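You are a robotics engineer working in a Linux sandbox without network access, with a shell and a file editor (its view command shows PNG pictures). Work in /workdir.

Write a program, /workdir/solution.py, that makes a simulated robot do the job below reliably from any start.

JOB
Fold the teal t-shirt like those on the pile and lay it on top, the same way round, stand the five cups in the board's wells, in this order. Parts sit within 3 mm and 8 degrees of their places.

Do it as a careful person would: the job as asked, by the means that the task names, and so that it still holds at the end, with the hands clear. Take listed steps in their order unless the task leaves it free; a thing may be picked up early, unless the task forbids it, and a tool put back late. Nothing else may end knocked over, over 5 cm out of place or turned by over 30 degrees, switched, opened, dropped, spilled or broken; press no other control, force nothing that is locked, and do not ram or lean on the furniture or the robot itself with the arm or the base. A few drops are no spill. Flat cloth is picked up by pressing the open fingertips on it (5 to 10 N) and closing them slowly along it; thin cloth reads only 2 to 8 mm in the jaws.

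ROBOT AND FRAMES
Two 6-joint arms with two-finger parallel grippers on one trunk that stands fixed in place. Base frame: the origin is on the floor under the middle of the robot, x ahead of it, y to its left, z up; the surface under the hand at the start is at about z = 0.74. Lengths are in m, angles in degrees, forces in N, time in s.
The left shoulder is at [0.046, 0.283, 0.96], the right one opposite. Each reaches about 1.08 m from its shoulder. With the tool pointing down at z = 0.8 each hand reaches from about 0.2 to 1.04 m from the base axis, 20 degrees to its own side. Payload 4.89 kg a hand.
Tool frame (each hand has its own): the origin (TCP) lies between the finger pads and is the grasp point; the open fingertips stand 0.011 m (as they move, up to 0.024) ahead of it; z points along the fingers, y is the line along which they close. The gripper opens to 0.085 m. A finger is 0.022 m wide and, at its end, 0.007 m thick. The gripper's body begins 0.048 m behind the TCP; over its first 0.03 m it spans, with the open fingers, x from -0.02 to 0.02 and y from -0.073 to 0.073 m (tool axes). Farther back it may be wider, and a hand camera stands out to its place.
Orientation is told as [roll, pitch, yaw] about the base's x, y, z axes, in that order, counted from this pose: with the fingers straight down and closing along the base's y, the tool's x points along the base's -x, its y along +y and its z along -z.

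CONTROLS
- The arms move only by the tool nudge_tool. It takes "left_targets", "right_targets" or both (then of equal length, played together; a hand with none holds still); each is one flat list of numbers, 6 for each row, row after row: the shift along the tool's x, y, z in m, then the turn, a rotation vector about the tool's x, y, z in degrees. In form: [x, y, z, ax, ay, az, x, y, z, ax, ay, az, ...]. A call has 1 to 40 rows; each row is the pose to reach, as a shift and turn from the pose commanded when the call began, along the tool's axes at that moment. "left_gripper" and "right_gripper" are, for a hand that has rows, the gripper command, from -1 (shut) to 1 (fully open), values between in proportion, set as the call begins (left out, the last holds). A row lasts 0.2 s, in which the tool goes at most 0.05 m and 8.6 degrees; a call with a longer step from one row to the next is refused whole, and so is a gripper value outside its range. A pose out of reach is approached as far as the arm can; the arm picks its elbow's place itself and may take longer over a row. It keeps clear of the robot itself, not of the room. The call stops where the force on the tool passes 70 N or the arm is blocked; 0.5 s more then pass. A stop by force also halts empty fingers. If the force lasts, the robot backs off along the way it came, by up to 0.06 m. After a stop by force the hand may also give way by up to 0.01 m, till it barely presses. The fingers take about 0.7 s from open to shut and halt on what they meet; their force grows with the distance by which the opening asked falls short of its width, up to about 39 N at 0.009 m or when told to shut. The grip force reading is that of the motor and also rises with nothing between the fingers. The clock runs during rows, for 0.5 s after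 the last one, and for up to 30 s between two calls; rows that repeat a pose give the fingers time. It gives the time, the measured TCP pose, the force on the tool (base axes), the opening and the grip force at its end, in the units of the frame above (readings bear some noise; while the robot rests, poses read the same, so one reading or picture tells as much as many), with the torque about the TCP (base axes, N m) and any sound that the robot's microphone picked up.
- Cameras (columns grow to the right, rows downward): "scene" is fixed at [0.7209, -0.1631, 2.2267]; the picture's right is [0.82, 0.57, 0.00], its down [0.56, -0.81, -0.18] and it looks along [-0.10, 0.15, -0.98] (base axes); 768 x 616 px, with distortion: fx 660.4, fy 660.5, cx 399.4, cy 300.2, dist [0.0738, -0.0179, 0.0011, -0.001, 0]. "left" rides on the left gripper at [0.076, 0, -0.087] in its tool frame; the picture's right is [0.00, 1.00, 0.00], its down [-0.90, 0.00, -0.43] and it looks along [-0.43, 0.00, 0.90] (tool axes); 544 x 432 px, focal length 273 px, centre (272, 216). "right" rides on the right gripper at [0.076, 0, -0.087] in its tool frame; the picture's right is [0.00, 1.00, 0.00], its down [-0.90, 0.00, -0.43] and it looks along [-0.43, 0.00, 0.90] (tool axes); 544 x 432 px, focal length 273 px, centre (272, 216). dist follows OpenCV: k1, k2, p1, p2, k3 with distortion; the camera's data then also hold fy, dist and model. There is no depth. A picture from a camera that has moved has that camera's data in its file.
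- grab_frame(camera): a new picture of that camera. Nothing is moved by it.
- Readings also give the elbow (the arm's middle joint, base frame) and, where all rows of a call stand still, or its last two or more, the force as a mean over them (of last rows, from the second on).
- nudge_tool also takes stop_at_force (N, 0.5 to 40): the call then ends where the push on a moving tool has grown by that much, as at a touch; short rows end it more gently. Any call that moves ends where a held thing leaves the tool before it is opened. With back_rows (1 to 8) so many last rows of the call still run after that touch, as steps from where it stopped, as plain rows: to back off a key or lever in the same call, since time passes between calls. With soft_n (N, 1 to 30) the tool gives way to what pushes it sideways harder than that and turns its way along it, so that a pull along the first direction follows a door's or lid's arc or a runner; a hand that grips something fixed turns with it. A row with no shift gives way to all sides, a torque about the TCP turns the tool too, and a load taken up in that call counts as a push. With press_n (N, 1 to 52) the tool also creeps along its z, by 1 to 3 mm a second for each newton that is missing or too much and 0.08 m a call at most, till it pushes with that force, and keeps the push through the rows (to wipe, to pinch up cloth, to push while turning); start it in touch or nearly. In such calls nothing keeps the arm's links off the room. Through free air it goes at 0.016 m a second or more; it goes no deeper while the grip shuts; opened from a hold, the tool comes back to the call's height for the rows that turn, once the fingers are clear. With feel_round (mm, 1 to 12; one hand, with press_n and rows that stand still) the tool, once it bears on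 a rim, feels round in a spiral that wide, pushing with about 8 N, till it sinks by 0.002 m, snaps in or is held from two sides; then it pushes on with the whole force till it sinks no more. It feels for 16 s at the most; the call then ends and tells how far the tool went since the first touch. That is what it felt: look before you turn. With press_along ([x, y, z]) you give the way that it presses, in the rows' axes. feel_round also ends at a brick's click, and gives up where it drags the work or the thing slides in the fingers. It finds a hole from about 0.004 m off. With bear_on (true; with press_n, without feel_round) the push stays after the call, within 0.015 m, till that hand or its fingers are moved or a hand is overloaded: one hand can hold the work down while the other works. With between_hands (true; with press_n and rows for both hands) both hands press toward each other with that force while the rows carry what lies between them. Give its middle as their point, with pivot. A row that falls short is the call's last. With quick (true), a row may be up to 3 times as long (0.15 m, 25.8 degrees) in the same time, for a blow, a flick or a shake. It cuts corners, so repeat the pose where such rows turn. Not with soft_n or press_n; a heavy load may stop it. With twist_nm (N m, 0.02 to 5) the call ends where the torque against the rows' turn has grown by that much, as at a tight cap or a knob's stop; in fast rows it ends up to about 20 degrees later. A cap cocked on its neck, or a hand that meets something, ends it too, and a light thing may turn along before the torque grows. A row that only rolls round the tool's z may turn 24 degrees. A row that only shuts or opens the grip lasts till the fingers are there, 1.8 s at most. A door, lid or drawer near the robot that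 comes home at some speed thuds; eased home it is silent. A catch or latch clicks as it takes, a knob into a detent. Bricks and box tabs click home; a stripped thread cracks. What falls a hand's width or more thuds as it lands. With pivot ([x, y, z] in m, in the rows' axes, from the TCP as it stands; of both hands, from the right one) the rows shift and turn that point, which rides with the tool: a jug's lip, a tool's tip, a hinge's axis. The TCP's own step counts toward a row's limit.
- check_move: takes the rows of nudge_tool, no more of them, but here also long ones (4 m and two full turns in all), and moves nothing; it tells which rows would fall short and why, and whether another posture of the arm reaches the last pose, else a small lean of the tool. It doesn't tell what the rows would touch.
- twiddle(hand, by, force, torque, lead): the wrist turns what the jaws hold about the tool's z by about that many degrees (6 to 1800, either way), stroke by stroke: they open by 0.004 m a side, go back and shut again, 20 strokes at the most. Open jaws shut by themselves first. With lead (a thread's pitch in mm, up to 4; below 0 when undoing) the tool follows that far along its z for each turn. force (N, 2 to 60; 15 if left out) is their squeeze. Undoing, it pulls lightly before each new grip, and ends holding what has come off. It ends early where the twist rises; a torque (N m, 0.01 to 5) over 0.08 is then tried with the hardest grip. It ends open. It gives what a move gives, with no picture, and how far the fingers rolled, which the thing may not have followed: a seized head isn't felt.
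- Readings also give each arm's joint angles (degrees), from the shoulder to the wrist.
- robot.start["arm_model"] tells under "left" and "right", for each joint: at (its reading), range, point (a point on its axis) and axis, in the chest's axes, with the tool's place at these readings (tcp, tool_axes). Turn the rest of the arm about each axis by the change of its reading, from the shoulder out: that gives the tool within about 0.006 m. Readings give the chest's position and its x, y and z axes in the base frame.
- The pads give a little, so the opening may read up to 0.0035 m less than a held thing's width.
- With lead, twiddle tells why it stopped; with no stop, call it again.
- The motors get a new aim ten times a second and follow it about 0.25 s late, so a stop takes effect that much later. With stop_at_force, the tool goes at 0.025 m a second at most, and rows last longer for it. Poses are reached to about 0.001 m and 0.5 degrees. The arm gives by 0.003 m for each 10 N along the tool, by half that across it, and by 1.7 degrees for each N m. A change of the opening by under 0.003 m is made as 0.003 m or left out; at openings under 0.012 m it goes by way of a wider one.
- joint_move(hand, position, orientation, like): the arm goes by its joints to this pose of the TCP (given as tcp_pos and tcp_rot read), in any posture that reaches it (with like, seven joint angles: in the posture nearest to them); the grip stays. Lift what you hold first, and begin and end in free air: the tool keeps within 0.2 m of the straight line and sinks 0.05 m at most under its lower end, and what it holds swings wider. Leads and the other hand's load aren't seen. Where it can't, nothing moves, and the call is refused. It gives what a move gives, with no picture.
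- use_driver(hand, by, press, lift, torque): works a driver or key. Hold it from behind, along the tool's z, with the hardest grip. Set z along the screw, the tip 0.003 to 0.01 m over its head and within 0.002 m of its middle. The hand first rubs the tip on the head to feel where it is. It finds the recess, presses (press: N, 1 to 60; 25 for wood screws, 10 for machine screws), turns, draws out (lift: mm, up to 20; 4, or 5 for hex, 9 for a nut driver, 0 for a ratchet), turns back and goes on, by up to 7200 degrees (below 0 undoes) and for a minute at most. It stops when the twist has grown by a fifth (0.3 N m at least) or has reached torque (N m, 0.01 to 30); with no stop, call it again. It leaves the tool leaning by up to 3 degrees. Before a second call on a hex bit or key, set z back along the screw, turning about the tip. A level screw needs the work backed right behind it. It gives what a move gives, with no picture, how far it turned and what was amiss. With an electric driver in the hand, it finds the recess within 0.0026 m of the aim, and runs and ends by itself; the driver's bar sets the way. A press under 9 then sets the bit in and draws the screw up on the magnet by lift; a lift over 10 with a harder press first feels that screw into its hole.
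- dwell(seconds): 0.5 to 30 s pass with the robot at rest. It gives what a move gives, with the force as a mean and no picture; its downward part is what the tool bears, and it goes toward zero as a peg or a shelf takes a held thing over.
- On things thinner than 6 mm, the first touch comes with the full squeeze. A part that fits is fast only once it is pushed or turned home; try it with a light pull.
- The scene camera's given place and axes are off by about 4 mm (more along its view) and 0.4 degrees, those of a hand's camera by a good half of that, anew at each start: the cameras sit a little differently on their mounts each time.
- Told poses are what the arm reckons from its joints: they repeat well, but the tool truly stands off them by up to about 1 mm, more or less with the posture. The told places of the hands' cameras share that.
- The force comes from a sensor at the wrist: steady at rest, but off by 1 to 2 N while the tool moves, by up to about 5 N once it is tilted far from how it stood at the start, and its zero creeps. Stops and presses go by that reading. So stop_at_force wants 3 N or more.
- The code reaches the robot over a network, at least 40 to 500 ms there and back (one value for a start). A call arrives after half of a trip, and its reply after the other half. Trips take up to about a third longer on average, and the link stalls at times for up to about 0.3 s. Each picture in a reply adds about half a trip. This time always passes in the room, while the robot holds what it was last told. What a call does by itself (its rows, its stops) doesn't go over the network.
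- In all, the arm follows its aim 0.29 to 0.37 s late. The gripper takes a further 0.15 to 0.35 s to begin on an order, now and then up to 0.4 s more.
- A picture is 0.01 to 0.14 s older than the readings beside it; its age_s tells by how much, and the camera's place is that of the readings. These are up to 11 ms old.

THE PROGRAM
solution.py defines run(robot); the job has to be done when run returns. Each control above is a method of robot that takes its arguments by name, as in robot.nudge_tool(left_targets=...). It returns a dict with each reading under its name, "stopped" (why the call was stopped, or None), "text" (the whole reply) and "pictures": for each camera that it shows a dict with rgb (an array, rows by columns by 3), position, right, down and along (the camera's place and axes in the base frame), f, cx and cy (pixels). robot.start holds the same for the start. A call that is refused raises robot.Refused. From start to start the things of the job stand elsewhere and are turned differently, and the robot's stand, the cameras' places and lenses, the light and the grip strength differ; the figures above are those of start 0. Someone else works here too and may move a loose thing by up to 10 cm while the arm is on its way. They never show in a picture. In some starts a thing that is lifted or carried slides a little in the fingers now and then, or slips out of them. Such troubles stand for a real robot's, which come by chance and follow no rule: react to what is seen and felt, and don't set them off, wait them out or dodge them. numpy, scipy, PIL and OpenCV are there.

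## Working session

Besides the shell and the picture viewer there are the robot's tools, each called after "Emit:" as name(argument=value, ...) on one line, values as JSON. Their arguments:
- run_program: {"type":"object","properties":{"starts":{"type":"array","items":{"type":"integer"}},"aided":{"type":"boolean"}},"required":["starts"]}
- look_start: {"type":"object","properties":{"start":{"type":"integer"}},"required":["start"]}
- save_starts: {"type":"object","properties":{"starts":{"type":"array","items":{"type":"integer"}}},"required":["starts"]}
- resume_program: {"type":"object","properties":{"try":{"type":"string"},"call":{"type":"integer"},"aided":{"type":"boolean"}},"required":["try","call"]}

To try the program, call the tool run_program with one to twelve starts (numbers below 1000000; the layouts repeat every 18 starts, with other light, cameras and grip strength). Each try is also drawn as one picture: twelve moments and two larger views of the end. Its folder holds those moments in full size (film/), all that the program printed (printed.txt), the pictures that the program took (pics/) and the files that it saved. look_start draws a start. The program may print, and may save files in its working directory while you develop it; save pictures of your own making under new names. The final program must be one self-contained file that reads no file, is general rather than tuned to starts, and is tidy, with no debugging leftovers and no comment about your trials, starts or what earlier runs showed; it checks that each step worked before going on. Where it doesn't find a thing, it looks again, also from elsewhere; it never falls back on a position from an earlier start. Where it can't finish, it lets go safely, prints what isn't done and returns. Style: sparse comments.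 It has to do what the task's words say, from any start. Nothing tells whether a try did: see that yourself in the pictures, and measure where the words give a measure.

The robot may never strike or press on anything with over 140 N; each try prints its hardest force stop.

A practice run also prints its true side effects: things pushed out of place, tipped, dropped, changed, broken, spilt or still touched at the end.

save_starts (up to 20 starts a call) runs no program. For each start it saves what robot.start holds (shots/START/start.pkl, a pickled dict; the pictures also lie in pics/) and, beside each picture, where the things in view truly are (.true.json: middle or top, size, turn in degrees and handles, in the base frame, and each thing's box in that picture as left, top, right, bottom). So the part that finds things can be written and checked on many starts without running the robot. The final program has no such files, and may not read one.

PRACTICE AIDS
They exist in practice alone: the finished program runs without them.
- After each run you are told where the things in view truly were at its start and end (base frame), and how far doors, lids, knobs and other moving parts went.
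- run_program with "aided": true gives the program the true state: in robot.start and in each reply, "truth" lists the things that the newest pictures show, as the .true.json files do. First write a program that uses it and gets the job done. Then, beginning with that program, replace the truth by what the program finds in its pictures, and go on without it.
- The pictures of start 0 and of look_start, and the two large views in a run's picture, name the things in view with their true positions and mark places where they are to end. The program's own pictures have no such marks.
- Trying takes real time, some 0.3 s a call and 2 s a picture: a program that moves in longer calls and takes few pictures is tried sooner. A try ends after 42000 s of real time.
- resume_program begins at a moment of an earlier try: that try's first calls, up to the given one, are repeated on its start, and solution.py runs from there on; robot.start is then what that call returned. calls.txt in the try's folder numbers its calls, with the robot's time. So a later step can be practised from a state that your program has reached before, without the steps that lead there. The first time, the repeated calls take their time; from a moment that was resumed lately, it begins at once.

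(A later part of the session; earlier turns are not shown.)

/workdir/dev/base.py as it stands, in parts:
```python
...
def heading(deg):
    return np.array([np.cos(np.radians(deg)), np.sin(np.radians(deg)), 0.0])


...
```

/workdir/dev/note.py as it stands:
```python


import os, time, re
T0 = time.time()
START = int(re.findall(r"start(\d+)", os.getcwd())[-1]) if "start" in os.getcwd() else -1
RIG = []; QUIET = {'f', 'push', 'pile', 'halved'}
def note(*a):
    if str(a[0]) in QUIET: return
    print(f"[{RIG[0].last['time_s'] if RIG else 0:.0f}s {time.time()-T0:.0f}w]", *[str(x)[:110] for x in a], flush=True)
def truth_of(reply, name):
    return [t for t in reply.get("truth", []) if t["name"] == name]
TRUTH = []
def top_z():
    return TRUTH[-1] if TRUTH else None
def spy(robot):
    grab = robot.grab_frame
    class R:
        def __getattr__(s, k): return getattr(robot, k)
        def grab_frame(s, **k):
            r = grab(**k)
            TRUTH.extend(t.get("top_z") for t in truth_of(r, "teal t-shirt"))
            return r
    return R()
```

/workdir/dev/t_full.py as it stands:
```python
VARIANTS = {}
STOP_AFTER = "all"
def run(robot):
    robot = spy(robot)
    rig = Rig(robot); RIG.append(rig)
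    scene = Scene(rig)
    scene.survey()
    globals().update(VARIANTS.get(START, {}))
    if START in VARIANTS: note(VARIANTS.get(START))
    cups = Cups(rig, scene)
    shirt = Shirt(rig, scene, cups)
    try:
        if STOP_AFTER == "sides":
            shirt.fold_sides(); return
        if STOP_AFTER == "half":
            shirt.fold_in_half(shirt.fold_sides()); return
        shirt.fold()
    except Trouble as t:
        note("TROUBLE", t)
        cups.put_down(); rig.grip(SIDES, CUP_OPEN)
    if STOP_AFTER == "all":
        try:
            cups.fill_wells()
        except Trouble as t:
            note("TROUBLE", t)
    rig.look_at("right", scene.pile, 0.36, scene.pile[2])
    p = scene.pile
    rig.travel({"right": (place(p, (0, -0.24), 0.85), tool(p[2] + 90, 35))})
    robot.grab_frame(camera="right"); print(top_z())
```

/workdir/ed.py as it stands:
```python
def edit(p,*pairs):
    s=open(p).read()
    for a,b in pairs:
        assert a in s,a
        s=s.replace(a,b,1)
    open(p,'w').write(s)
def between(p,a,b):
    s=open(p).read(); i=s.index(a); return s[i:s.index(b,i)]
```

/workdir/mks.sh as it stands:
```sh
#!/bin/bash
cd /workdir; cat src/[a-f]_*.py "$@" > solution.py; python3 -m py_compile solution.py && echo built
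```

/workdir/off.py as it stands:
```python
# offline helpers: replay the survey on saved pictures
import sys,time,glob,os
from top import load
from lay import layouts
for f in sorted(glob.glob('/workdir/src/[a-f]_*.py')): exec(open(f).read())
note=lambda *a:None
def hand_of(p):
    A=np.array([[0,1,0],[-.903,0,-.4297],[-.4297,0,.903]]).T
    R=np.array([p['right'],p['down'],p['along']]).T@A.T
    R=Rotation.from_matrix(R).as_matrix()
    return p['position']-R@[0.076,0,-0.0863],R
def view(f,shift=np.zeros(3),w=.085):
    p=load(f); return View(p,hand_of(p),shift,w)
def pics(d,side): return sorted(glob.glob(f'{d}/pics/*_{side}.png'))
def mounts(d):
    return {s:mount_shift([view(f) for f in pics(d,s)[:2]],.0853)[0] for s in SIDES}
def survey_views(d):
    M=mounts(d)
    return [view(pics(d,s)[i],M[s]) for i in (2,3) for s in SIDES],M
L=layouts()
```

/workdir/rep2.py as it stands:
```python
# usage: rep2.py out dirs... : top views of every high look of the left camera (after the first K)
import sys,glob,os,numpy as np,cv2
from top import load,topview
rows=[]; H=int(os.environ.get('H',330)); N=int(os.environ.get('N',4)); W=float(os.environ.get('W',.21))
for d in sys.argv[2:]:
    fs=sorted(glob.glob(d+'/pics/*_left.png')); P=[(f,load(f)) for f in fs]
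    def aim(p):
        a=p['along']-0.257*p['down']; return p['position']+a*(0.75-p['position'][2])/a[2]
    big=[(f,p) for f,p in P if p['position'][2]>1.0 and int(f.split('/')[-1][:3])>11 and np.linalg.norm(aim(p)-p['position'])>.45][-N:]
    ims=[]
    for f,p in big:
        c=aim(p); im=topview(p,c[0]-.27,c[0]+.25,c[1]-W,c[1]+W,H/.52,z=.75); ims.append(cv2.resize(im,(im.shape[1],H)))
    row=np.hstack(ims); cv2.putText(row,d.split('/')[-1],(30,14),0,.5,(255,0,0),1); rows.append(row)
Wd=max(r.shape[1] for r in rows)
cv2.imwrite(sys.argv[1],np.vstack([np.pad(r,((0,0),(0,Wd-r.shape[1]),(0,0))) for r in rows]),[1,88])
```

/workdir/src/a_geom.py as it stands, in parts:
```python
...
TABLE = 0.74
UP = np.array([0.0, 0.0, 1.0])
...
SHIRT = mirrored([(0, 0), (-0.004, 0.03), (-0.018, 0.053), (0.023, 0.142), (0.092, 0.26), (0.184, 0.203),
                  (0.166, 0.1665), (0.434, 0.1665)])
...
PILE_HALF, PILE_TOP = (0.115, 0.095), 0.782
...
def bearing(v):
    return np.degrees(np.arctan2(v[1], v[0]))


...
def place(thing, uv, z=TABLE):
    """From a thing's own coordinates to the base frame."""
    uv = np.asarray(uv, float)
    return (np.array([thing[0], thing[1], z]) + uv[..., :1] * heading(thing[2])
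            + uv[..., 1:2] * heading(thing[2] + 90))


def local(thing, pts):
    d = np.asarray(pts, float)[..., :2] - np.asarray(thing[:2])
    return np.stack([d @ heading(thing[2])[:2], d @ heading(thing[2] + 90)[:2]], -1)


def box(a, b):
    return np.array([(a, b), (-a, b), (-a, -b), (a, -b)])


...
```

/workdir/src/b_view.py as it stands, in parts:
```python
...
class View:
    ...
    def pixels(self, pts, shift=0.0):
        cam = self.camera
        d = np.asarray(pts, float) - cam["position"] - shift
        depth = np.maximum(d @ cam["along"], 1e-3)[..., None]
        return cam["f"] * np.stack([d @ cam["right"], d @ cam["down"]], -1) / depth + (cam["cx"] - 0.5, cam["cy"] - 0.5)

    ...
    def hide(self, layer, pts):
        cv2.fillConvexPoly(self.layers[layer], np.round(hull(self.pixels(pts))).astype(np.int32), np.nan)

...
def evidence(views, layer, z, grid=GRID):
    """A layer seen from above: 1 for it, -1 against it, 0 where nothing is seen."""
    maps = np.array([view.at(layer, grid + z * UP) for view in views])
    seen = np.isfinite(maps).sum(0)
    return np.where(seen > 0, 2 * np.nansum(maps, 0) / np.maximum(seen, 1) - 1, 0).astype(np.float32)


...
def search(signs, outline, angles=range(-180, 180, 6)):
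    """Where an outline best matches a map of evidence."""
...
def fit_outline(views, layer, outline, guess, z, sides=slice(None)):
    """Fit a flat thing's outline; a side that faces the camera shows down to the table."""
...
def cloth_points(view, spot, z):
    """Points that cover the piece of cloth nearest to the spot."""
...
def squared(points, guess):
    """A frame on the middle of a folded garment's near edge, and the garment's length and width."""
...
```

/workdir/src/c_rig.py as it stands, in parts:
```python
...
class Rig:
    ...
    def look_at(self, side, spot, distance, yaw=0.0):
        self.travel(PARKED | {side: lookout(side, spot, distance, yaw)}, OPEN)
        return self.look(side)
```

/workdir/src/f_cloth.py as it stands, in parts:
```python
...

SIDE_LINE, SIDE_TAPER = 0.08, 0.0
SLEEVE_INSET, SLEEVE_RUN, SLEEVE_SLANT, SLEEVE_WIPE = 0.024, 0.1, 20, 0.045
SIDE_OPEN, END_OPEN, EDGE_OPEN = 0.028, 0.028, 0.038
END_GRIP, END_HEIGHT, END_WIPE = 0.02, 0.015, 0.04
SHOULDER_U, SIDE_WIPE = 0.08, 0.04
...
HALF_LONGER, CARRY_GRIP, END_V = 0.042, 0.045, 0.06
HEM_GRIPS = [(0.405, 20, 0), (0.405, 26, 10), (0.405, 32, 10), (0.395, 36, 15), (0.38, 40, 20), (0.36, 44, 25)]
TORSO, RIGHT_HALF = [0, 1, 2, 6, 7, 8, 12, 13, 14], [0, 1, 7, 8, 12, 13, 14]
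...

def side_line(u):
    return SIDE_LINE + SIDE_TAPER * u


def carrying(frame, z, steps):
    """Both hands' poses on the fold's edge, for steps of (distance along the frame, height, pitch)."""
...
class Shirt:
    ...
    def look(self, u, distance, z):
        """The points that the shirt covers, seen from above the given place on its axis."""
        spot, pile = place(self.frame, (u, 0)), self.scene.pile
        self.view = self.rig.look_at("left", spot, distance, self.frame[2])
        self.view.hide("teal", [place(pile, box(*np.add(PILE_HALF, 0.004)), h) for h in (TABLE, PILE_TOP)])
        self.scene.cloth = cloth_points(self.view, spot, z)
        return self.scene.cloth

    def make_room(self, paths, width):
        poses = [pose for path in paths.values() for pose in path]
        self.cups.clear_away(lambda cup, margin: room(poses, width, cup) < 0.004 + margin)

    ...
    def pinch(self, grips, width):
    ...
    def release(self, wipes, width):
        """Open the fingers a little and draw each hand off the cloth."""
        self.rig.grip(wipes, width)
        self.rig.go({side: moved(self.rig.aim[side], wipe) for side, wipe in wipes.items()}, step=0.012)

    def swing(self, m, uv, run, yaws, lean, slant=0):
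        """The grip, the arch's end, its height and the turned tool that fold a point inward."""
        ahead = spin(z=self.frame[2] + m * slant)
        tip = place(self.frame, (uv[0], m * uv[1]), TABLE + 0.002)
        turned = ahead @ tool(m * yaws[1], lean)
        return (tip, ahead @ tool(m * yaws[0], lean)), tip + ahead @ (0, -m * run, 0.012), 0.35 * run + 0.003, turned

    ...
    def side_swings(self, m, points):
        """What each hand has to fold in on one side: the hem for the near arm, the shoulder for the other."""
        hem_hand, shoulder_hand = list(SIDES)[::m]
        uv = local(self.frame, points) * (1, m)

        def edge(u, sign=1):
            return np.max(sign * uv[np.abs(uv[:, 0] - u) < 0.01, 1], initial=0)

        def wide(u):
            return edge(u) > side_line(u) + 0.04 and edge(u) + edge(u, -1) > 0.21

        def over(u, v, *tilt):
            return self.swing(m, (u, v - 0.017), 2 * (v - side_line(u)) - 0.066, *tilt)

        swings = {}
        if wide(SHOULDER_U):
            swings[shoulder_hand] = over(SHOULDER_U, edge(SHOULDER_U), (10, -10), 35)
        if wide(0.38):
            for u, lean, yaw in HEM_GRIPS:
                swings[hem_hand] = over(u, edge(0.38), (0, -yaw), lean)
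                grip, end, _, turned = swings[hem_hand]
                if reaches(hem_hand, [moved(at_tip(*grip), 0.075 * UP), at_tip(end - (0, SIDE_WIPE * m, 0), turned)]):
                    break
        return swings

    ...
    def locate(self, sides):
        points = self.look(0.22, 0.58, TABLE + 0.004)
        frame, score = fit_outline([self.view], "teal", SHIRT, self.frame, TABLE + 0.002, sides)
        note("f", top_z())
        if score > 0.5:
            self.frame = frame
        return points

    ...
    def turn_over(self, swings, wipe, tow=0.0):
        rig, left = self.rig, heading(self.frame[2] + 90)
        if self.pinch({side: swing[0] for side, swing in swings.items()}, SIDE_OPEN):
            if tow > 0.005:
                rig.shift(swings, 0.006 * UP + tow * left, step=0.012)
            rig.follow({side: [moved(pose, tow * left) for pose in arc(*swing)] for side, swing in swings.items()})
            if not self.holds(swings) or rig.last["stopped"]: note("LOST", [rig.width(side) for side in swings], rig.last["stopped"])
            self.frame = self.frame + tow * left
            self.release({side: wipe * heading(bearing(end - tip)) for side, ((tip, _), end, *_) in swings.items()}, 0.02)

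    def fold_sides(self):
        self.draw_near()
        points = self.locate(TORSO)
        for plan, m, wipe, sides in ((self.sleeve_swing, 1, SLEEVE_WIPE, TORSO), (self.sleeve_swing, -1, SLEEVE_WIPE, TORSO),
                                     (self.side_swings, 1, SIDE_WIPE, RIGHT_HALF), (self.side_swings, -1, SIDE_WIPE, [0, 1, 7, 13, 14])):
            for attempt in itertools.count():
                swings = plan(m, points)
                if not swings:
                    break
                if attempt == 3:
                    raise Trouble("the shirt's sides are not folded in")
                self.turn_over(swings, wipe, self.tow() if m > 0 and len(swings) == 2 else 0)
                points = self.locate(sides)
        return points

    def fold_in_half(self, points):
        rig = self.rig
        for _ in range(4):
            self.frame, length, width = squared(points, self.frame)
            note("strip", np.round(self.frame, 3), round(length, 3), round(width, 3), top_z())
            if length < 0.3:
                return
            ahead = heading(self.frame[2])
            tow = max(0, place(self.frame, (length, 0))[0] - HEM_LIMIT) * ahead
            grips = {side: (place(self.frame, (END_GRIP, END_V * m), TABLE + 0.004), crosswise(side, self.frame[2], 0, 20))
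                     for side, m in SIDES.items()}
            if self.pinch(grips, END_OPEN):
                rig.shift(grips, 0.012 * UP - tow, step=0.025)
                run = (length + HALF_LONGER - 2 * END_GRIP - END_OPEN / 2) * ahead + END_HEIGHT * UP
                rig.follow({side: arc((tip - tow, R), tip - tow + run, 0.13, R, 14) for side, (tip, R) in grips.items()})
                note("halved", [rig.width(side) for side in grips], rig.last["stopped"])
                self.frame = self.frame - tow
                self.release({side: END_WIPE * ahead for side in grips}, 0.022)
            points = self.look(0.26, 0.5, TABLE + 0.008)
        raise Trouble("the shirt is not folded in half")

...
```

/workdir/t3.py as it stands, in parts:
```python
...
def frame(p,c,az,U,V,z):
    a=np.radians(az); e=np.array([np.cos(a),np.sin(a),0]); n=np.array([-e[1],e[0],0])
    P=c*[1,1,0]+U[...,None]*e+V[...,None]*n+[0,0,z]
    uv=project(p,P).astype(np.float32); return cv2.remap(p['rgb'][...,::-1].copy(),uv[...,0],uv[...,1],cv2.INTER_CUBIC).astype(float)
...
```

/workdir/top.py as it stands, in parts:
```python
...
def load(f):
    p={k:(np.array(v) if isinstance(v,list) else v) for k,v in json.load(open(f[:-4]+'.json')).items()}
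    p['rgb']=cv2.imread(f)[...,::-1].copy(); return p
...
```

```bash
cd /workdir && cat > t21.py <<'E'
from off import *
np.set_printoptions(linewidth=200,suppress=True)
for d in sys.argv[1:]:
    M=mounts(d); big=[]
    for f in pics(d,'left'):
        p=load(f); a=p['along']-0.257*p['down']; c=p['position']+a*(0.75-p['position'][2])/a[2]
        if int(f.split('/')[-1][:3])>11 and np.linalg.norm(c-p['position'])>.53 and p['position'][2]>1: big.append((f,c))
    fr=None; out=[]
    for k,(f,c) in enumerate(big[-3:]):
        v=view(f,M['left'])
        if fr is None:
            fr=search(evidence([v],'teal',TABLE),SHIRT,range(-12,13,3))
        fr,sc=fit_outline([v],'teal',SHIRT,fr,TABLE+.002,[TORSO,RIGHT_HALF,[0,1,7,13,14]][k])
        if sc<.5 and k==1:
            pts=cloth_points(v,c,TABLE+.004); uv=local(fr,pts); sh=uv[np.abs(uv[:,0]-.38)<.01,1].min()+.1665
            fr=np.array([*place(fr,(0,sh))[:2],fr[2]]); fr,sc=fit_outline([v],'teal',SHIRT,fr,TABLE+.002,RIGHT_HALF)
        uv=local(fr,cloth_points(v,c,TABLE+.004))
        e=lambda u,s:np.max(s*uv[np.abs(uv[:,0]-u)<.006,1])
        us=(.03,.08,.14,.22,.3,.38,.42)
        if k==1: out.append('L1 '+' '.join('%3d'%(1000*e(u,1)) for u in us))
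        if k==2: out.append('L2 '+' '.join('%3d'%(1000*e(u,1)) for u in us)+' R2 '+' '.join('%3d'%(1000*e(u,-1)) for u in us)+' W '+' '.join('%3d'%(1000*(e(u,1)+e(u,-1))) for u in us))
    print(d[-3:],int(d[-3:])%18,np.round(fr,2),' | '.join(out))
E
python3 t21.py runs/029* runs/031*
```

```text
144 0 [0.53 0.06 4.39] L1  62  66  68  69  69  68  68 | L2  63  64  61  59  59  56  55 R2  73  79  85  91  94  91  89 W 137 143 147 151 153 148 145
146 2 [0.57 0.12 3.87] L1  -8  -2   1   7  12  16  17 | L2 -12 -12 -14 -13 -12 -14 -12 R2 161 169 177 186 189 178 163 W 149 156 162 172 176 164 150
148 4 [0.48 0.16 2.92] L1  59  61  65  69  74  72  72 | L2  62  63  64  64  64  62  62 R2  72  81  86  90  91  90  87 W 134 144 150 154 156 152 150
149 5 [0.48 0.07 3.51] L1  77  81  86  95  97 100 100 | L2  68  67  68  70  66  61  59 R2  77  83  92 101 110 115 117 W 146 150 160 172 177 177 177
151 7 [0.58 0.11 1.37] L1  62  66  68  73  73  67  65 | L2  64  62  63  65  61  55  50 R2  74  81  86  90  92  90  89 W 138 144 150 156 154 146 140
153 9 [0.58 0.04 5.97] L1  67  69  71  75  77  72  69 | L2  56  53  49  45  38  28  22 R2  92 100 108 114 121 124 125 W 149 153 157 159 159 153 147
155 11 [0.54 0.16 2.37] L1  75  77  76  78  73  68  66 | L2  75  75  72  71  64  56  53 R2  75  79  81  87  88  87  87 W 150 154 154 158 152 144 140
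158 14 [0.58 0.03 2.88] L1  71  71  72  72  68  63  58 | L2  73  73  70  68  64  56  52 R2  78  83  90 100 106 110 110 W 152 156 160 168 170 166 162
162 0 [0.54 0.08 1.66] L1  80  81  84  90  90  91  92 | L2  75  72  72  74  71  69  68 R2  82  87  95 104 112 118 117 W 158 160 168 178 184 188 186
165 3 [0.54 0.07 1.62] L1  69  74  75  76  75  74  70 | L2  67  68  66  62  59  55  52 R2  86  92  95 100 100  98  93 W 154 160 162 162 160 154 146
166 4 [0.48 0.15 0.08] L1  65  66  66  67  68  62  60 | L2  69  69  69  69  71  67  67 R2  82  84  86  90  90  86  84 W 152 154 156 160 162 154 152
167 5 [0.48 0.05 5.  ] L1  90  95  96  99  98  97  91 | L2  85  87  81  78  72  62  55 R2  94  96 103 108 111 114 115 W 179 183 185 187 183 177 171
173 11 [0.54 0.15 2.63] L1  73  76  79  83  86  84  81 | L2  72  74  75  77  77  72  70 R2  82  88  95 102 110 114 116 W 154 162 170 180 188 186 186
175 13 [0.53 0.11 1.62] L1  72  74  78  78  79  75  71 | L2  69  70  68  66  62  55  52 R2  80  85  89  95 100  98  95 W 150 156 158 162 162 154 148
178 16 [0.54 0.01 4.91] L1  78  78  77  76  75  70  65 | L2  88  82  77  70  67  62  59 R2  82  86  89  92  91  86  83 W 171 169 167 163 159 149 143
180 0 [0.54 0.06 7.79] L1  72  73  73  74  79  77  78 | L2  77  72  66  55  48  37  29 R2 103 108 116 124 130 133 133 W 181 180 182 180 178 170 163
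```

```bash
cd /workdir && mkdir -p keep/v31 && cp src/*.py keep/v31/ && python3 - <<'E'
from ed import *
p='src/f_cloth.py'
edit(p,
("SIDE_LINE, SIDE_TAPER = 0.08, 0.0\n","STRIP_SHOULDER, STRIP_HEM, SIDE_SHORT, SIDE_RISE = 0.16, 0.17, 0.066, 0.0\n"),
("0.024, 0.1, 20, 0.045","0.024, 0.115, 0, 0.045"),
("def side_line(u):\n    return SIDE_LINE + SIDE_TAPER * u\n\n\n",""),
(between(p,"        spot, pile = place(self.frame, (u, 0)), self.scene.pile\n","    def make_room"),
'''        for back in (0, 0.06, 0.12):
            spot, pile = place(self.frame, (u - back, 0)), self.scene.pile
            self.view = self.rig.look_at("left", spot, distance, self.frame[2])
            self.view.hide("teal", [place(pile, box(*np.add(PILE_HALF, 0.004)), h) for h in (TABLE, PILE_TOP)])
            self.scene.cloth = cloth_points(self.view, spot, z)
            if self.view.pixels(self.scene.cloth + z * UP)[:, 1].min() > 3:
                break
        return self.scene.cloth

'''),
(between(p,"        def wide(u):","                grip, end, _, turned = swings[hem_hand]"),
'''        def line(u, strip):
            return strip / 2 if edge(u, -1) > 0.13 else np.clip(strip - edge(u, -1), 0.06, 0.1)

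        def wide(u):
            return edge(u) > 0.12 and edge(u) + edge(u, -1) > 0.21

        def over(u, v, crease, *tilt):
            return self.swing(m, (u, v - 0.017), 2 * (v - crease) - SIDE_SHORT, *tilt)

        swings = {}
        note("w", m, [[round(float(x), 3) for x in (edge(u) + edge(u, -1), line(u, s) + edge(u, -1))] for u, s in ((SHOULDER_U, STRIP_SHOULDER), (0.38, STRIP_HEM))], top_z())
        if wide(SHOULDER_U):
            swings[shoulder_hand] = over(SHOULDER_U, edge(SHOULDER_U), line(SHOULDER_U, STRIP_SHOULDER), (10, -10), 35)
        if wide(0.38):
            for u, lean, yaw in HEM_GRIPS:
                swings[hem_hand] = over(u, edge(0.38), line(0.38, STRIP_HEM), (0, -yaw), lean)
'''),
("points = self.look(0.22, 0.58, TABLE + 0.004)","points = self.look(0.19, 0.58, TABLE + 0.004)"),
("            self.release({side: wipe * heading(bearing(end - tip)) for","            self.release({side: wipe[0] * heading(bearing(end - tip)) + wipe[1] * UP for"),
(between(p,"        for plan, m, wipe, sides in (","            for attempt in itertools.count():"),
'''        flat, rising = (SLEEVE_WIPE, 0), (SIDE_WIPE, SIDE_RISE)
        for plan, m, wipe, sides in ((self.sleeve_swing, 1, flat, TORSO), (self.sleeve_swing, -1, flat, TORSO),
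                                     (self.side_swings, 1, rising, RIGHT_HALF), (self.side_swings, -1, rising, RIGHT_HALF)):
'''),
("        for _ in range(4):\n            self.frame, length, width = squared(points, self.frame)","        for attempt in range(4):\n            self.frame, length, width = squared(points, self.frame)"),
("            grips = {side: (place(self.frame, (END_GRIP, END_V * m)","            depth, opening = END_GRIP + 0.005 * attempt, END_OPEN + 0.006 * attempt\n            grips = {side: (place(self.frame, (depth, END_V * m)"),
("self.pinch(grips, END_OPEN)","self.pinch(grips, opening)"),
("2 * END_GRIP - END_OPEN / 2","2 * depth - opening / 2"),
("points = self.look(0.26, 0.5, TABLE + 0.008)","points = self.look(0.19, 0.58, TABLE + 0.008)"),
)
edit(p,("(self.side_swings, -1, rising, RIGHT_HALF)","(self.side_swings, -1, rising, [0, 1, 7, 13, 14])"))
edit('dev/note.py',("QUIET = {'f', 'push', 'pile', 'halved'}","QUIET = {'f', 'push', 'pile', 'halved', 'w', 'strip', 'package', 'laid', 'V'}"),
("    if str(a[0]) in QUIET: return\n","    open('notes.txt','a').write(' '.join(str(x) for x in a)+'\\n')\n    if str(a[0]) in QUIET: return\n"))
edit('dev/t_full.py',("note(VARIANTS.get(START))","note('V', VARIANTS.get(START))"))
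E
cat > dev/var.py <<'E'
STOP_AFTER = "half"
WV = [dict(SIDE_RISE=.014, SIDE_SHORT=.056), dict(SIDE_RISE=.028, SIDE_SHORT=.05), dict(SIDE_RISE=0, SIDE_SHORT=.066)]
HV = [dict(END_GRIP=.026, END_OPEN=.04, END_V=.066), dict(END_GRIP=.02, END_OPEN=.044, END_V=.066)]
for k, s in enumerate((183, 184, 185, 191, 193, 196, 198, 201, 202, 203, 209, 211)):
    VARIANTS[s] = WV[k % 3] | HV[k // 3 % 2]
E
./mks.sh dev/note.py dev/t_full.py dev/var.py
```

```text
built
```

Emit:
run_program(starts=[183,184,185,191,193,196,198,201,202,203,209,211], aided=true)

```text
start 183: the program ran to its end; ended at 144 s after 78 calls; force stops 0; side effects: none; picture: runs/032_start183/film.png
truly, at the start (base frame, m): teal t-shirt middle [0.734, 0.05, 0.742], its own corners (two of the hem, then the upper outer ends) [[0.966, 0.216, 0.742], [0.965, -0.117, 0.742], [0.619, -0.203, 0.743], [0.619, 0.302, 0.743]], the middle of its top edge [0.531, 0.05, 0.742], 100% lying open; prize board middle [0.67, 0.46, 0.75], turned -150.0 degrees; prize cup middle [0.523, -0.281, 0.771], turned -171.0 degrees; prize cup middle [0.642, -0.251, 0.771], turned -22.0 degrees; prize cup middle [0.58, -0.388, 0.771], turned 98.0 degrees; prize cup middle [0.588, -0.26, 0.771], turned -173.0 degrees; prize cup middle [0.615, -0.503, 0.771], turned 32.0 degrees; folded teal t-shirt middle [0.817, -0.274, 0.771], turned -89.0 degrees; folded teal t-shirt middle [0.812, -0.28, 0.75], turned -92.0 degrees
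truly, at the end (base frame, m): teal t-shirt middle [0.801, 0.049, 0.753], its own corners (two of the hem, then the upper outer ends) [[0.852, 0.053, 0.749], [0.857, 0.024, 0.75], [0.827, 0.024, 0.762], [0.837, 0.085, 0.772]], the middle of its top edge [0.921, 0.035, 0.742], 27% lying open; prize board middle [0.67, 0.46, 0.75], turned -150.0 degrees; prize cup middle [0.523, -0.281, 0.771], turned -171.0 degrees; prize cup middle [0.642, -0.251, 0.771], turned -22.0 degrees; prize cup middle [0.58, -0.388, 0.771], turned 98.0 degrees; prize cup middle [0.588, -0.26, 0.771], turned -173.0 degrees; prize cup middle [0.615, -0.503, 0.771], turned 32.0 degrees

start 184: the program ran to its end; ended at 117 s after 77 calls; force stops 0; side effects: none; picture: runs/032_start184/film.png
truly, at the start (base frame, m): teal t-shirt middle [0.684, 0.15, 0.742], its own corners (two of the hem, then the upper outer ends) [[0.916, 0.316, 0.742], [0.915, -0.017, 0.742], [0.569, -0.103, 0.743], [0.569, 0.402, 0.743]], the middle of its top edge [0.481, 0.15, 0.742], 100% lying open; prize board middle [0.753, 0.46, 0.75], turned -82.0 degrees; prize cup middle [0.516, -0.112, 0.771], turned -128.0 degrees; prize cup middle [0.579, -0.151, 0.771], turned -104.0 degrees; prize cup middle [0.476, -0.253, 0.771], turned 55.0 degrees; prize cup middle [0.527, -0.358, 0.771], turned -125.0 degrees; prize cup middle [0.468, -0.182, 0.771], turned 82.0 degrees; folded teal t-shirt middle [0.803, -0.157, 0.771], turned -90.0 degrees; folded teal t-shirt middle [0.797, -0.163, 0.75], turned -93.0 degrees
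truly, at the end (base frame, m): teal t-shirt middle [0.796, 0.179, 0.755], its own corners (two of the hem, then the upper outer ends) [[0.863, 0.236, 0.752], [0.861, 0.189, 0.754], [0.823, 0.144, 0.769], [0.834, 0.185, 0.77]], the middle of its top edge [0.911, 0.162, 0.763], 26% lying open; prize board middle [0.753, 0.46, 0.75], turned -82.0 degrees; prize cup middle [0.516, -0.112, 0.771], turned -128.0 degrees; prize cup middle [0.579, -0.151, 0.771], turned -104.0 degrees; prize cup middle [0.476, -0.253, 0.771], turned 55.0 degrees; prize cup middle [0.527, -0.358, 0.771], turned -125.0 degrees; prize cup middle [0.468, -0.182, 0.771], turned 82.0 degrees

start 185: the program ran to its end; ended at 120 s after 79 calls; force stops 0; side effects: none; picture: runs/032_start185/film.png
truly, at the start (base frame, m): teal t-shirt middle [0.684, 0.05, 0.742], its own corners (two of the hem, then the upper outer ends) [[0.916, 0.216, 0.742], [0.915, -0.117, 0.742], [0.569, -0.203, 0.743], [0.569, 0.302, 0.743]], the middle of its top edge [0.481, 0.05, 0.742], 100% lying open; prize board middle [0.749, 0.432, 0.75], turned -172.0 degrees; prize cup middle [0.672, -0.459, 0.771], turned -148.0 degrees; prize cup middle [0.494, -0.184, 0.771], turned -74.0 degrees; prize cup middle [0.643, -0.239, 0.771], turned 59.0 degrees; prize cup middle [0.578, -0.373, 0.771], turned -13.0 degrees; prize cup middle [0.55, -0.438, 0.771], turned 40.0 degrees; folded teal t-shirt middle [0.822, -0.303, 0.771], turned -98.0 degrees; folded teal t-shirt middle [0.815, -0.308, 0.75], turned -100.0 degrees
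truly, at the end (base frame, m): teal t-shirt middle [0.802, 0.071, 0.754], its own corners (two of the hem, then the upper outer ends) [[0.859, 0.108, 0.749], [0.858, 0.051, 0.751], [0.875, 0.039, 0.752], [0.845, 0.122, 0.765]], the middle of its top edge [0.919, 0.076, 0.745], 28% lying open; prize board middle [0.749, 0.432, 0.75], turned -172.0 degrees; prize cup middle [0.672, -0.459, 0.771], turned -148.0 degrees; prize cup middle [0.494, -0.184, 0.771], turned -74.0 degrees; prize cup middle [0.643, -0.239, 0.771], turned 59.0 degrees; prize cup middle [0.578, -0.373, 0.771], turned -13.0 degrees; prize cup middle [0.55, -0.438, 0.771], turned 40.0 degrees

start 191: the program ran to its end; ended at 151 s after 101 calls; force stops 0; side effects: none; picture: runs/032_start191/film.png
truly, at the start (base frame, m): teal t-shirt middle [0.784, 0.15, 0.742], its own corners (two of the hem, then the upper outer ends) [[1.016, 0.316, 0.742], [1.015, -0.017, 0.742], [0.669, -0.103, 0.743], [0.669, 0.402, 0.743]], the middle of its top edge [0.581, 0.15, 0.742], 100% lying open; prize board middle [0.865, 0.461, 0.75], turned -93.0 degrees; prize cup middle [0.612, -0.347, 0.771], turned 14.0 degrees; prize cup middle [0.659, -0.251, 0.771], turned 86.0 degrees; prize cup middle [0.623, -0.085, 0.771], turned -12.0 degrees; prize cup middle [0.671, -0.383, 0.771], turned -135.0 degrees; prize cup middle [0.568, -0.124, 0.771], turned -5.0 degrees; folded teal t-shirt middle [0.823, -0.224, 0.771], turned -90.0 degrees; folded teal t-shirt middle [0.818, -0.23, 0.75], turned -93.0 degrees
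truly, at the end (base frame, m): teal t-shirt middle [0.799, 0.156, 0.754], its own corners (two of the hem, then the upper outer ends) [[0.853, 0.175, 0.749], [0.866, 0.125, 0.749], [0.849, 0.109, 0.763], [0.841, 0.191, 0.77]], the middle of its top edge [0.916, 0.137, 0.747], 28% lying open; prize board middle [0.865, 0.461, 0.75], turned -93.0 degrees; prize cup middle [0.612, -0.347, 0.771], turned 14.0 degrees; prize cup middle [0.659, -0.251, 0.771], turned 86.0 degrees; prize cup middle [0.639, -0.165, 0.771], turned -12.0 degrees; prize cup middle [0.671, -0.383, 0.771], turned -135.0 degrees; prize cup middle [0.568, -0.124, 0.771], turned -5.0 degrees

start 193: the program ran to its end; ended at 146 s after 79 calls; force stops 0; side effects: none; picture: runs/032_start193/film.png
truly, at the start (base frame, m): teal t-shirt middle [0.734, 0.1, 0.742], its own corners (two of the hem, then the upper outer ends) [[0.966, 0.266, 0.742], [0.965, -0.067, 0.742], [0.619, -0.153, 0.743], [0.619, 0.352, 0.743]], the middle of its top edge [0.531, 0.1, 0.742], 100% lying open; prize board middle [0.792, 0.492, 0.75], turned -137.0 degrees; prize cup middle [0.549, -0.14, 0.771], turned 135.0 degrees; prize cup middle [0.624, -0.285, 0.771], turned -11.0 degrees; prize cup middle [0.563, -0.453, 0.771], turned 107.0 degrees; prize cup middle [0.513, -0.382, 0.771], turned -13.0 degrees; prize cup middle [0.531, -0.299, 0.771], turned -127.0 degrees; folded teal t-shirt middle [0.806, -0.279, 0.771], turned -64.0 degrees; folded teal t-shirt middle [0.803, -0.287, 0.75], turned -67.0 degrees
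truly, at the end (base frame, m): teal t-shirt middle [0.79, 0.09, 0.754], its own corners (two of the hem, then the upper outer ends) [[0.856, 0.101, 0.749], [0.858, 0.041, 0.749], [0.825, 0.052, 0.772], [0.812, 0.111, 0.772]], the middle of its top edge [0.908, 0.079, 0.742], 27% lying open; prize board middle [0.792, 0.492, 0.75], turned -137.0 degrees; prize cup middle [0.549, -0.14, 0.771], turned 135.0 degrees; prize cup middle [0.624, -0.285, 0.771], turned -11.0 degrees; prize cup middle [0.563, -0.453, 0.771], turned 107.0 degrees; prize cup middle [0.513, -0.382, 0.771], turned -13.0 degrees; prize cup middle [0.531, -0.299, 0.771], turned -127.0 degrees

start 196: the program ran to its end; ended at 154 s after 79 calls; force stops 0; side effects: none; picture: runs/032_start196/film.png
truly, at the start (base frame, m): teal t-shirt middle [0.734, 0.0, 0.742], its own corners (two of the hem, then the upper outer ends) [[0.966, 0.166, 0.742], [0.965, -0.167, 0.742], [0.619, -0.253, 0.743], [0.619, 0.252, 0.743]], the middle of its top edge [0.531, 0.0, 0.742], 100% lying open; prize board middle [0.732, 0.436, 0.75], turned 20.0 degrees; prize cup middle [0.708, -0.485, 0.771], turned -41.0 degrees; prize cup middle [0.52, -0.38, 0.771], turned 165.0 degrees; prize cup middle [0.525, -0.31, 0.771], turned 110.0 degrees; prize cup middle [0.574, -0.416, 0.771], turned 143.0 degrees; prize cup middle [0.654, -0.303, 0.771], turned 30.0 degrees; folded teal t-shirt middle [0.847, -0.281, 0.771], turned -86.0 degrees; folded teal t-shirt middle [0.842, -0.288, 0.75], turned -88.0 degrees
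truly, at the end (base frame, m): teal t-shirt middle [0.794, 0.019, 0.755], its own corners (two of the hem, then the upper outer ends) [[0.86, 0.05, 0.747], [0.865, 0.017, 0.756], [0.84, -0.033, 0.765], [0.843, 0.064, 0.77]], the middle of its top edge [0.905, 0.004, 0.742], 26% lying open; prize board middle [0.732, 0.436, 0.75], turned 20.0 degrees; prize cup middle [0.708, -0.485, 0.771], turned -41.0 degrees; prize cup middle [0.52, -0.38, 0.771], turned 165.0 degrees; prize cup middle [0.525, -0.31, 0.771], turned 110.0 degrees; prize cup middle [0.574, -0.416, 0.771], turned 143.0 degrees; prize cup middle [0.654, -0.303, 0.771], turned 30.0 degrees

start 198: the program ran to its end; ended at 137 s after 81 calls; force stops 0; side effects: none; picture: runs/032_start198/film.png
truly, at the start (base frame, m): teal t-shirt middle [0.734, 0.05, 0.742], its own corners (two of the hem, then the upper outer ends) [[0.966, 0.216, 0.742], [0.965, -0.117, 0.742], [0.619, -0.203, 0.743], [0.619, 0.302, 0.743]], the middle of its top edge [0.531, 0.05, 0.742], 100% lying open; prize board middle [0.689, 0.433, 0.75], turned -73.0 degrees; prize cup middle [0.635, -0.308, 0.771], turned -105.0 degrees; prize cup middle [0.553, -0.217, 0.771], turned 48.0 degrees; prize cup middle [0.674, -0.387, 0.771], turned 13.0 degrees; prize cup middle [0.52, -0.391, 0.771], turned -89.0 degrees; prize cup middle [0.644, -0.486, 0.771], turned -74.0 degrees; folded teal t-shirt middle [0.87, -0.241, 0.771], turned -78.0 degrees
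truly, at the end (base frame, m): teal t-shirt middle [0.793, 0.064, 0.756], its own corners (two of the hem, then the upper outer ends) [[0.858, 0.064, 0.751], [0.858, 0.023, 0.75], [0.847, 0.007, 0.759], [0.832, 0.104, 0.761]], the middle of its top edge [0.898, 0.068, 0.771], 25% lying open; prize board middle [0.689, 0.433, 0.75], turned -73.0 degrees; prize cup middle [0.635, -0.308, 0.771], turned -105.0 degrees; prize cup middle [0.553, -0.217, 0.771], turned 48.0 degrees; prize cup middle [0.674, -0.387, 0.771], turned 13.0 degrees; prize cup middle [0.52, -0.391, 0.771], turned -89.0 degrees; prize cup middle [0.644, -0.486, 0.771], turned -74.0 degrees

start 201: the program ran to its end; ended at 125 s after 79 calls; force stops 0; side effects: none; picture: runs/032_start201/film.png
truly, at the start (base frame, m): teal t-shirt middle [0.734, 0.05, 0.742], its own corners (two of the hem, then the upper outer ends) [[0.966, 0.216, 0.742], [0.965, -0.117, 0.742], [0.619, -0.203, 0.743], [0.619, 0.302, 0.743]], the middle of its top edge [0.531, 0.05, 0.742], 100% lying open; prize board middle [0.67, 0.46, 0.75], turned -150.0 degrees; prize cup middle [0.523, -0.281, 0.771], turned -171.0 degrees; prize cup middle [0.642, -0.251, 0.771], turned -22.0 degrees; prize cup middle [0.58, -0.388, 0.771], turned 98.0 degrees; prize cup middle [0.588, -0.26, 0.771], turned -173.0 degrees; prize cup middle [0.615, -0.503, 0.771], turned 32.0 degrees; folded teal t-shirt middle [0.817, -0.274, 0.771], turned -89.0 degrees; folded teal t-shirt middle [0.812, -0.28, 0.75], turned -92.0 degrees
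truly, at the end (base frame, m): teal t-shirt middle [0.789, 0.05, 0.754], its own corners (two of the hem, then the upper outer ends) [[0.852, 0.058, 0.75], [0.855, 0.036, 0.749], [0.815, 0.027, 0.772], [0.816, 0.073, 0.772]], the middle of its top edge [0.905, 0.039, 0.742], 26% lying open; prize board middle [0.67, 0.46, 0.75], turned -150.0 degrees; prize cup middle [0.523, -0.281, 0.771], turned -171.0 degrees; prize cup middle [0.642, -0.251, 0.771], turned -22.0 degrees; prize cup middle [0.58, -0.388, 0.771], turned 98.0 degrees; prize cup middle [0.588, -0.26, 0.771], turned -173.0 degrees; prize cup middle [0.615, -0.503, 0.771], turned 32.0 degrees

start 202: the program ran to its end; ended at 167 s after 80 calls; force stops 0; side effects: none; picture: runs/032_start202/film.png
truly, at the start (base frame, m): teal t-shirt middle [0.684, 0.15, 0.742], its own corners (two of the hem, then the upper outer ends) [[0.916, 0.316, 0.742], [0.915, -0.017, 0.742], [0.569, -0.103, 0.743], [0.569, 0.402, 0.743]], the middle of its top edge [0.481, 0.15, 0.742], 100% lying open; prize board middle [0.753, 0.46, 0.75], turned -82.0 degrees; prize cup middle [0.516, -0.112, 0.771], turned -128.0 degrees; prize cup middle [0.579, -0.151, 0.771], turned -104.0 degrees; prize cup middle [0.476, -0.253, 0.771], turned 55.0 degrees; prize cup middle [0.527, -0.358, 0.771], turned -125.0 degrees; prize cup middle [0.468, -0.182, 0.771], turned 82.0 degrees; folded teal t-shirt middle [0.803, -0.157, 0.771], turned -90.0 degrees; folded teal t-shirt middle [0.797, -0.163, 0.75], turned -93.0 degrees
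truly, at the end (base frame, m): teal t-shirt middle [0.804, 0.147, 0.754], its own corners (two of the hem, then the upper outer ends) [[0.862, 0.169, 0.747], [0.858, 0.123, 0.749], [0.869, 0.091, 0.756], [0.858, 0.184, 0.767]], the middle of its top edge [0.93, 0.145, 0.742], 28% lying open; prize board middle [0.753, 0.46, 0.75], turned -82.0 degrees; prize cup middle [0.516, -0.112, 0.771], turned -128.0 degrees; prize cup middle [0.579, -0.151, 0.771], turned -104.0 degrees; prize cup middle [0.476, -0.253, 0.771], turned 55.0 degrees; prize cup middle [0.527, -0.358, 0.771], turned -125.0 degrees; prize cup middle [0.468, -0.182, 0.771], turned 82.0 degrees

start 203: the program ran to its end; ended at 124 s after 79 calls; force stops 0; side effects: none; picture: runs/032_start203/film.png
truly, at the start (base frame, m): teal t-shirt middle [0.684, 0.05, 0.742], its own corners (two of the hem, then the upper outer ends) [[0.916, 0.216, 0.742], [0.915, -0.117, 0.742], [0.569, -0.203, 0.743], [0.569, 0.302, 0.743]], the middle of its top edge [0.481, 0.05, 0.742], 100% lying open; prize board middle [0.749, 0.432, 0.75], turned -172.0 degrees; prize cup middle [0.672, -0.459, 0.771], turned -148.0 degrees; prize cup middle [0.494, -0.184, 0.771], turned -74.0 degrees; prize cup middle [0.643, -0.239, 0.771], turned 59.0 degrees; prize cup middle [0.578, -0.373, 0.771], turned -13.0 degrees; prize cup middle [0.55, -0.438, 0.771], turned 40.0 degrees; folded teal t-shirt middle [0.822, -0.303, 0.771], turned -98.0 degrees; folded teal t-shirt middle [0.815, -0.308, 0.75], turned -100.0 degrees
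truly, at the end (base frame, m): teal t-shirt middle [0.796, 0.045, 0.753], its own corners (two of the hem, then the upper outer ends) [[0.856, 0.059, 0.749], [0.858, 0.017, 0.748], [0.844, -0.004, 0.766], [0.84, 0.083, 0.77]], the middle of its top edge [0.92, 0.045, 0.742], 26% lying open; prize board middle [0.749, 0.432, 0.75], turned -172.0 degrees; prize cup middle [0.672, -0.459, 0.771], turned -148.0 degrees; prize cup middle [0.494, -0.184, 0.771], turned -74.0 degrees; prize cup middle [0.643, -0.239, 0.771], turned 59.0 degrees; prize cup middle [0.578, -0.373, 0.771], turned -13.0 degrees; prize cup middle [0.55, -0.438, 0.771], turned 40.0 degrees

start 209: the program ran to its end; ended at 220 s after 128 calls; force stops 0; side effects: none; picture: runs/032_start209/film.png
truly, at the start (base frame, m): teal t-shirt middle [0.784, 0.15, 0.742], its own corners (two of the hem, then the upper outer ends) [[1.016, 0.316, 0.742], [1.015, -0.017, 0.742], [0.669, -0.103, 0.743], [0.669, 0.402, 0.743]], the middle of its top edge [0.581, 0.15, 0.742], 100% lying open; prize board middle [0.865, 0.461, 0.75], turned -93.0 degrees; prize cup middle [0.612, -0.347, 0.771], turned 14.0 degrees; prize cup middle [0.659, -0.251, 0.771], turned 86.0 degrees; prize cup middle [0.623, -0.085, 0.771], turned -12.0 degrees; prize cup middle [0.671, -0.383, 0.771], turned -135.0 degrees; prize cup middle [0.568, -0.124, 0.771], turned -5.0 degrees; folded teal t-shirt middle [0.823, -0.224, 0.771], turned -90.0 degrees; folded teal t-shirt middle [0.818, -0.23, 0.75], turned -93.0 degrees
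truly, at the end (base frame, m): teal t-shirt middle [0.722, 0.1, 0.746], its own corners (two of the hem, then the upper outer ends) [[0.918, 0.286, 0.742], [0.974, 0.003, 0.757], [0.667, 0.075, 0.745], [0.603, 0.159, 0.753]], the middle of its top edge [0.526, 0.043, 0.742], 75% lying open; prize board middle [0.865, 0.461, 0.75], turned -93.0 degrees; prize cup middle [0.612, -0.347, 0.771], turned 14.0 degrees; prize cup middle [0.659, -0.251, 0.771], turned 86.0 degrees; prize cup middle [0.595, -0.21, 0.771], turned -11.0 degrees; prize cup middle [0.671, -0.383, 0.771], turned -135.0 degrees; prize cup middle [0.568, -0.124, 0.771], turned -5.0 degrees; folded teal t-shirt middle [0.823, -0.224, 0.771], turned -90.0 degrees; folded teal t-shirt middle [0.818, -0.23, 0.75], turned -93.0 degrees
[84s 1086w] change [0.49] None
[173s 2242w] MISSED [0.0] [7.6]
[189s 2411w] MISSED [0.0] [8.7]
[205s 2565w] MISSED [0.0] [7.0]
[210s 2613w] TROUBLE the shirt's sides are not folded in
0.767

start 211: the program ran to its end; ended at 130 s after 88 calls; force stops 0; side effects: none; picture: runs/032_start211/film.png
truly, at the start (base frame, m): teal t-shirt middle [0.734, 0.1, 0.742], its own corners (two of the hem, then the upper outer ends) [[0.966, 0.266, 0.742], [0.965, -0.067, 0.742], [0.619, -0.153, 0.743], [0.619, 0.352, 0.743]], the middle of its top edge [0.531, 0.1, 0.742], 100% lying open; prize board middle [0.792, 0.492, 0.75], turned -137.0 degrees; prize cup middle [0.549, -0.14, 0.771], turned 135.0 degrees; prize cup middle [0.624, -0.285, 0.771], turned -11.0 degrees; prize cup middle [0.563, -0.453, 0.771], turned 107.0 degrees; prize cup middle [0.513, -0.382, 0.771], turned -13.0 degrees; prize cup middle [0.531, -0.299, 0.771],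 turned -127.0 degrees; folded teal t-shirt middle [0.806, -0.279, 0.771], turned -64.0 degrees; folded teal t-shirt middle [0.803, -0.287, 0.75], turned -67.0 degrees
truly, at the end (base frame, m): teal t-shirt middle [0.792, 0.103, 0.755], its own corners (two of the hem, then the upper outer ends) [[0.846, 0.115, 0.75], [0.852, 0.078, 0.75], [0.829, 0.057, 0.767], [0.842, 0.159, 0.758]], the middle of its top edge [0.912, 0.094, 0.746], 26% lying open; prize board middle [0.792, 0.492, 0.75], turned -137.0 degrees; prize cup middle [0.549, -0.14, 0.771], turned 135.0 degrees; prize cup middle [0.624, -0.285, 0.771], turned -11.0 degrees; prize cup middle [0.563, -0.453, 0.771], turned 107.0 degrees; prize cup middle [0.513, -0.382, 0.771], turned -13.0 degrees; prize cup middle [0.531, -0.299, 0.771], turned -127.0 degrees
[38s 470w] MISSED [0.0] [8.9]
```

```bash
cd /workdir; for d in runs/032*; do echo "${d: -3} $(grep -E '^(w|strip|halved)' $d/notes.txt | sed -e 's/[][,]//g' -e 's/0\.\([0-9]\)/.\1/g' -e 's/None//' -e 's/  */ /g' | awk '/^strip/{print "S",$5,$6,$7;next}{print}' | tr '\n' '|')"; done; sed -i 's/>\.45\]\[-N:\]/>.53][-N:]/' rep2.py; H=250 N=3 W=.15 python3 rep2.py v/a.jpg runs/032_start{183,191,198,203}; H=250 N=3 W=.15 python3 rep2.py v/b.jpg runs/032_start{184,193,201,202};H=250 N=3 W=.15 python3 rep2.py v/c.jpg runs/032_start{185,196,211,209}; python3 -c "
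import cv2,numpy as np
cv2.imwrite('v/r32.jpg',np.hstack([cv2.imread(f'v/{c}.jpg') for c in 'abc']))"
```

```text
183 w 1 .322 .256 .325 .25 .769|w 1 .256 .246 .24 .248 .773|w -1 .256 .16 .24 .17 .773|w -1 .174 .16 .162 .167 .778|S .432 .174 .778|halved .0048 .004 |S .228 .179 .778|
184 w 1 .272 .231 .286 .246 .777|w 1 .258 .242 .268 .249 .769|w -1 .258 .16 .268 .17 .769|w -1 .168 .16 .166 .17 .776|S .426 .175 .776|halved .0027 .0039 |S .236 .18 .784|
185 w 1 .322 .243 .328 .249 .765|w 1 .248 .246 .256 .249 .771|w -1 .248 .16 .256 .17 .771|w -1 .168 .16 .17 .17 .77|S .434 .176 .77|halved .0027 .0035 |S .228 .184 .778|
191 w 1 .288 .22 .32 .241 .77|w 1 .234 .212 .232 .233 .77|w -1 .234 .162 .232 .17 .77|w -1 .17 .16 .164 .17 .772|S .427 .173 .772|halved .0041 .0035 |S .219 .17 .78|
193 w 1 .33 .242 .326 .247 .774|w 1 .242 .247 .236 .251 .773|w -1 .242 .16 .236 .17 .773|w -1 .166 .16 .174 .157 .778|S .435 .177 .778|halved .0028 .0032 |S .225 .185 .783|
196 w 1 .312 .228 .326 .248 .765|w 1 .229 .222 .244 .238 .765|w -1 .229 .16 .244 .17 .765|w -1 .152 .16 .168 .17 .779|S .434 .17 .779|halved .0048 .0048 |S .227 .186 .785|
198 w 1 .312 .23 .324 .243 .767|w 1 .236 .242 .234 .249 .774|w -1 .236 .16 .234 .17 .774|w -1 .158 .16 .16 .161 .776|S .435 .17 .776|halved .0036 .0044 |S .222 .178 .787|
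201 w 1 .322 .237 .324 .244 .767|w 1 .238 .245 .238 .248 .768|w -1 .238 .16 .238 .17 .768|w -1 .166 .16 .162 .166 .772|S .436 .168 .772|halved .0048 .0048 |S .223 .175 .782|
202 w 1 .326 .242 .326 .247 .766|w 1 .242 .243 .246 .251 .768|w -1 .242 .16 .246 .17 .768|w -1 .172 .16 .17 .17 .773|S .435 .178 .773|halved .0036 .0048 |S .23 .18 .781|
203 w 1 .31 .232 .324 .247 .765|w 1 .238 .239 .236 .251 .774|w -1 .238 .16 .236 .17 .774|w -1 .172 .16 .168 .161 .773|S .434 .176 .773|halved .0058 .0036 |S .226 .176 .775|
209 w 1 .24 .246 .292 .247 .767|w 1 .24 .246 .292 .247 .767|w 1 .24 .246 .292 .247 .767|w 1 .24 .246 .292 .247 .767|
211 w 1 .31 .23 .326 .247 .767|w 1 .234 .236 .242 .25 .768|w -1 .234 .16 .242 .17 .768|w -1 .165 .16 .163 .17 .766|S .436 .173 .766|halved .0044 .0036 |S .224 .175 .785|
```

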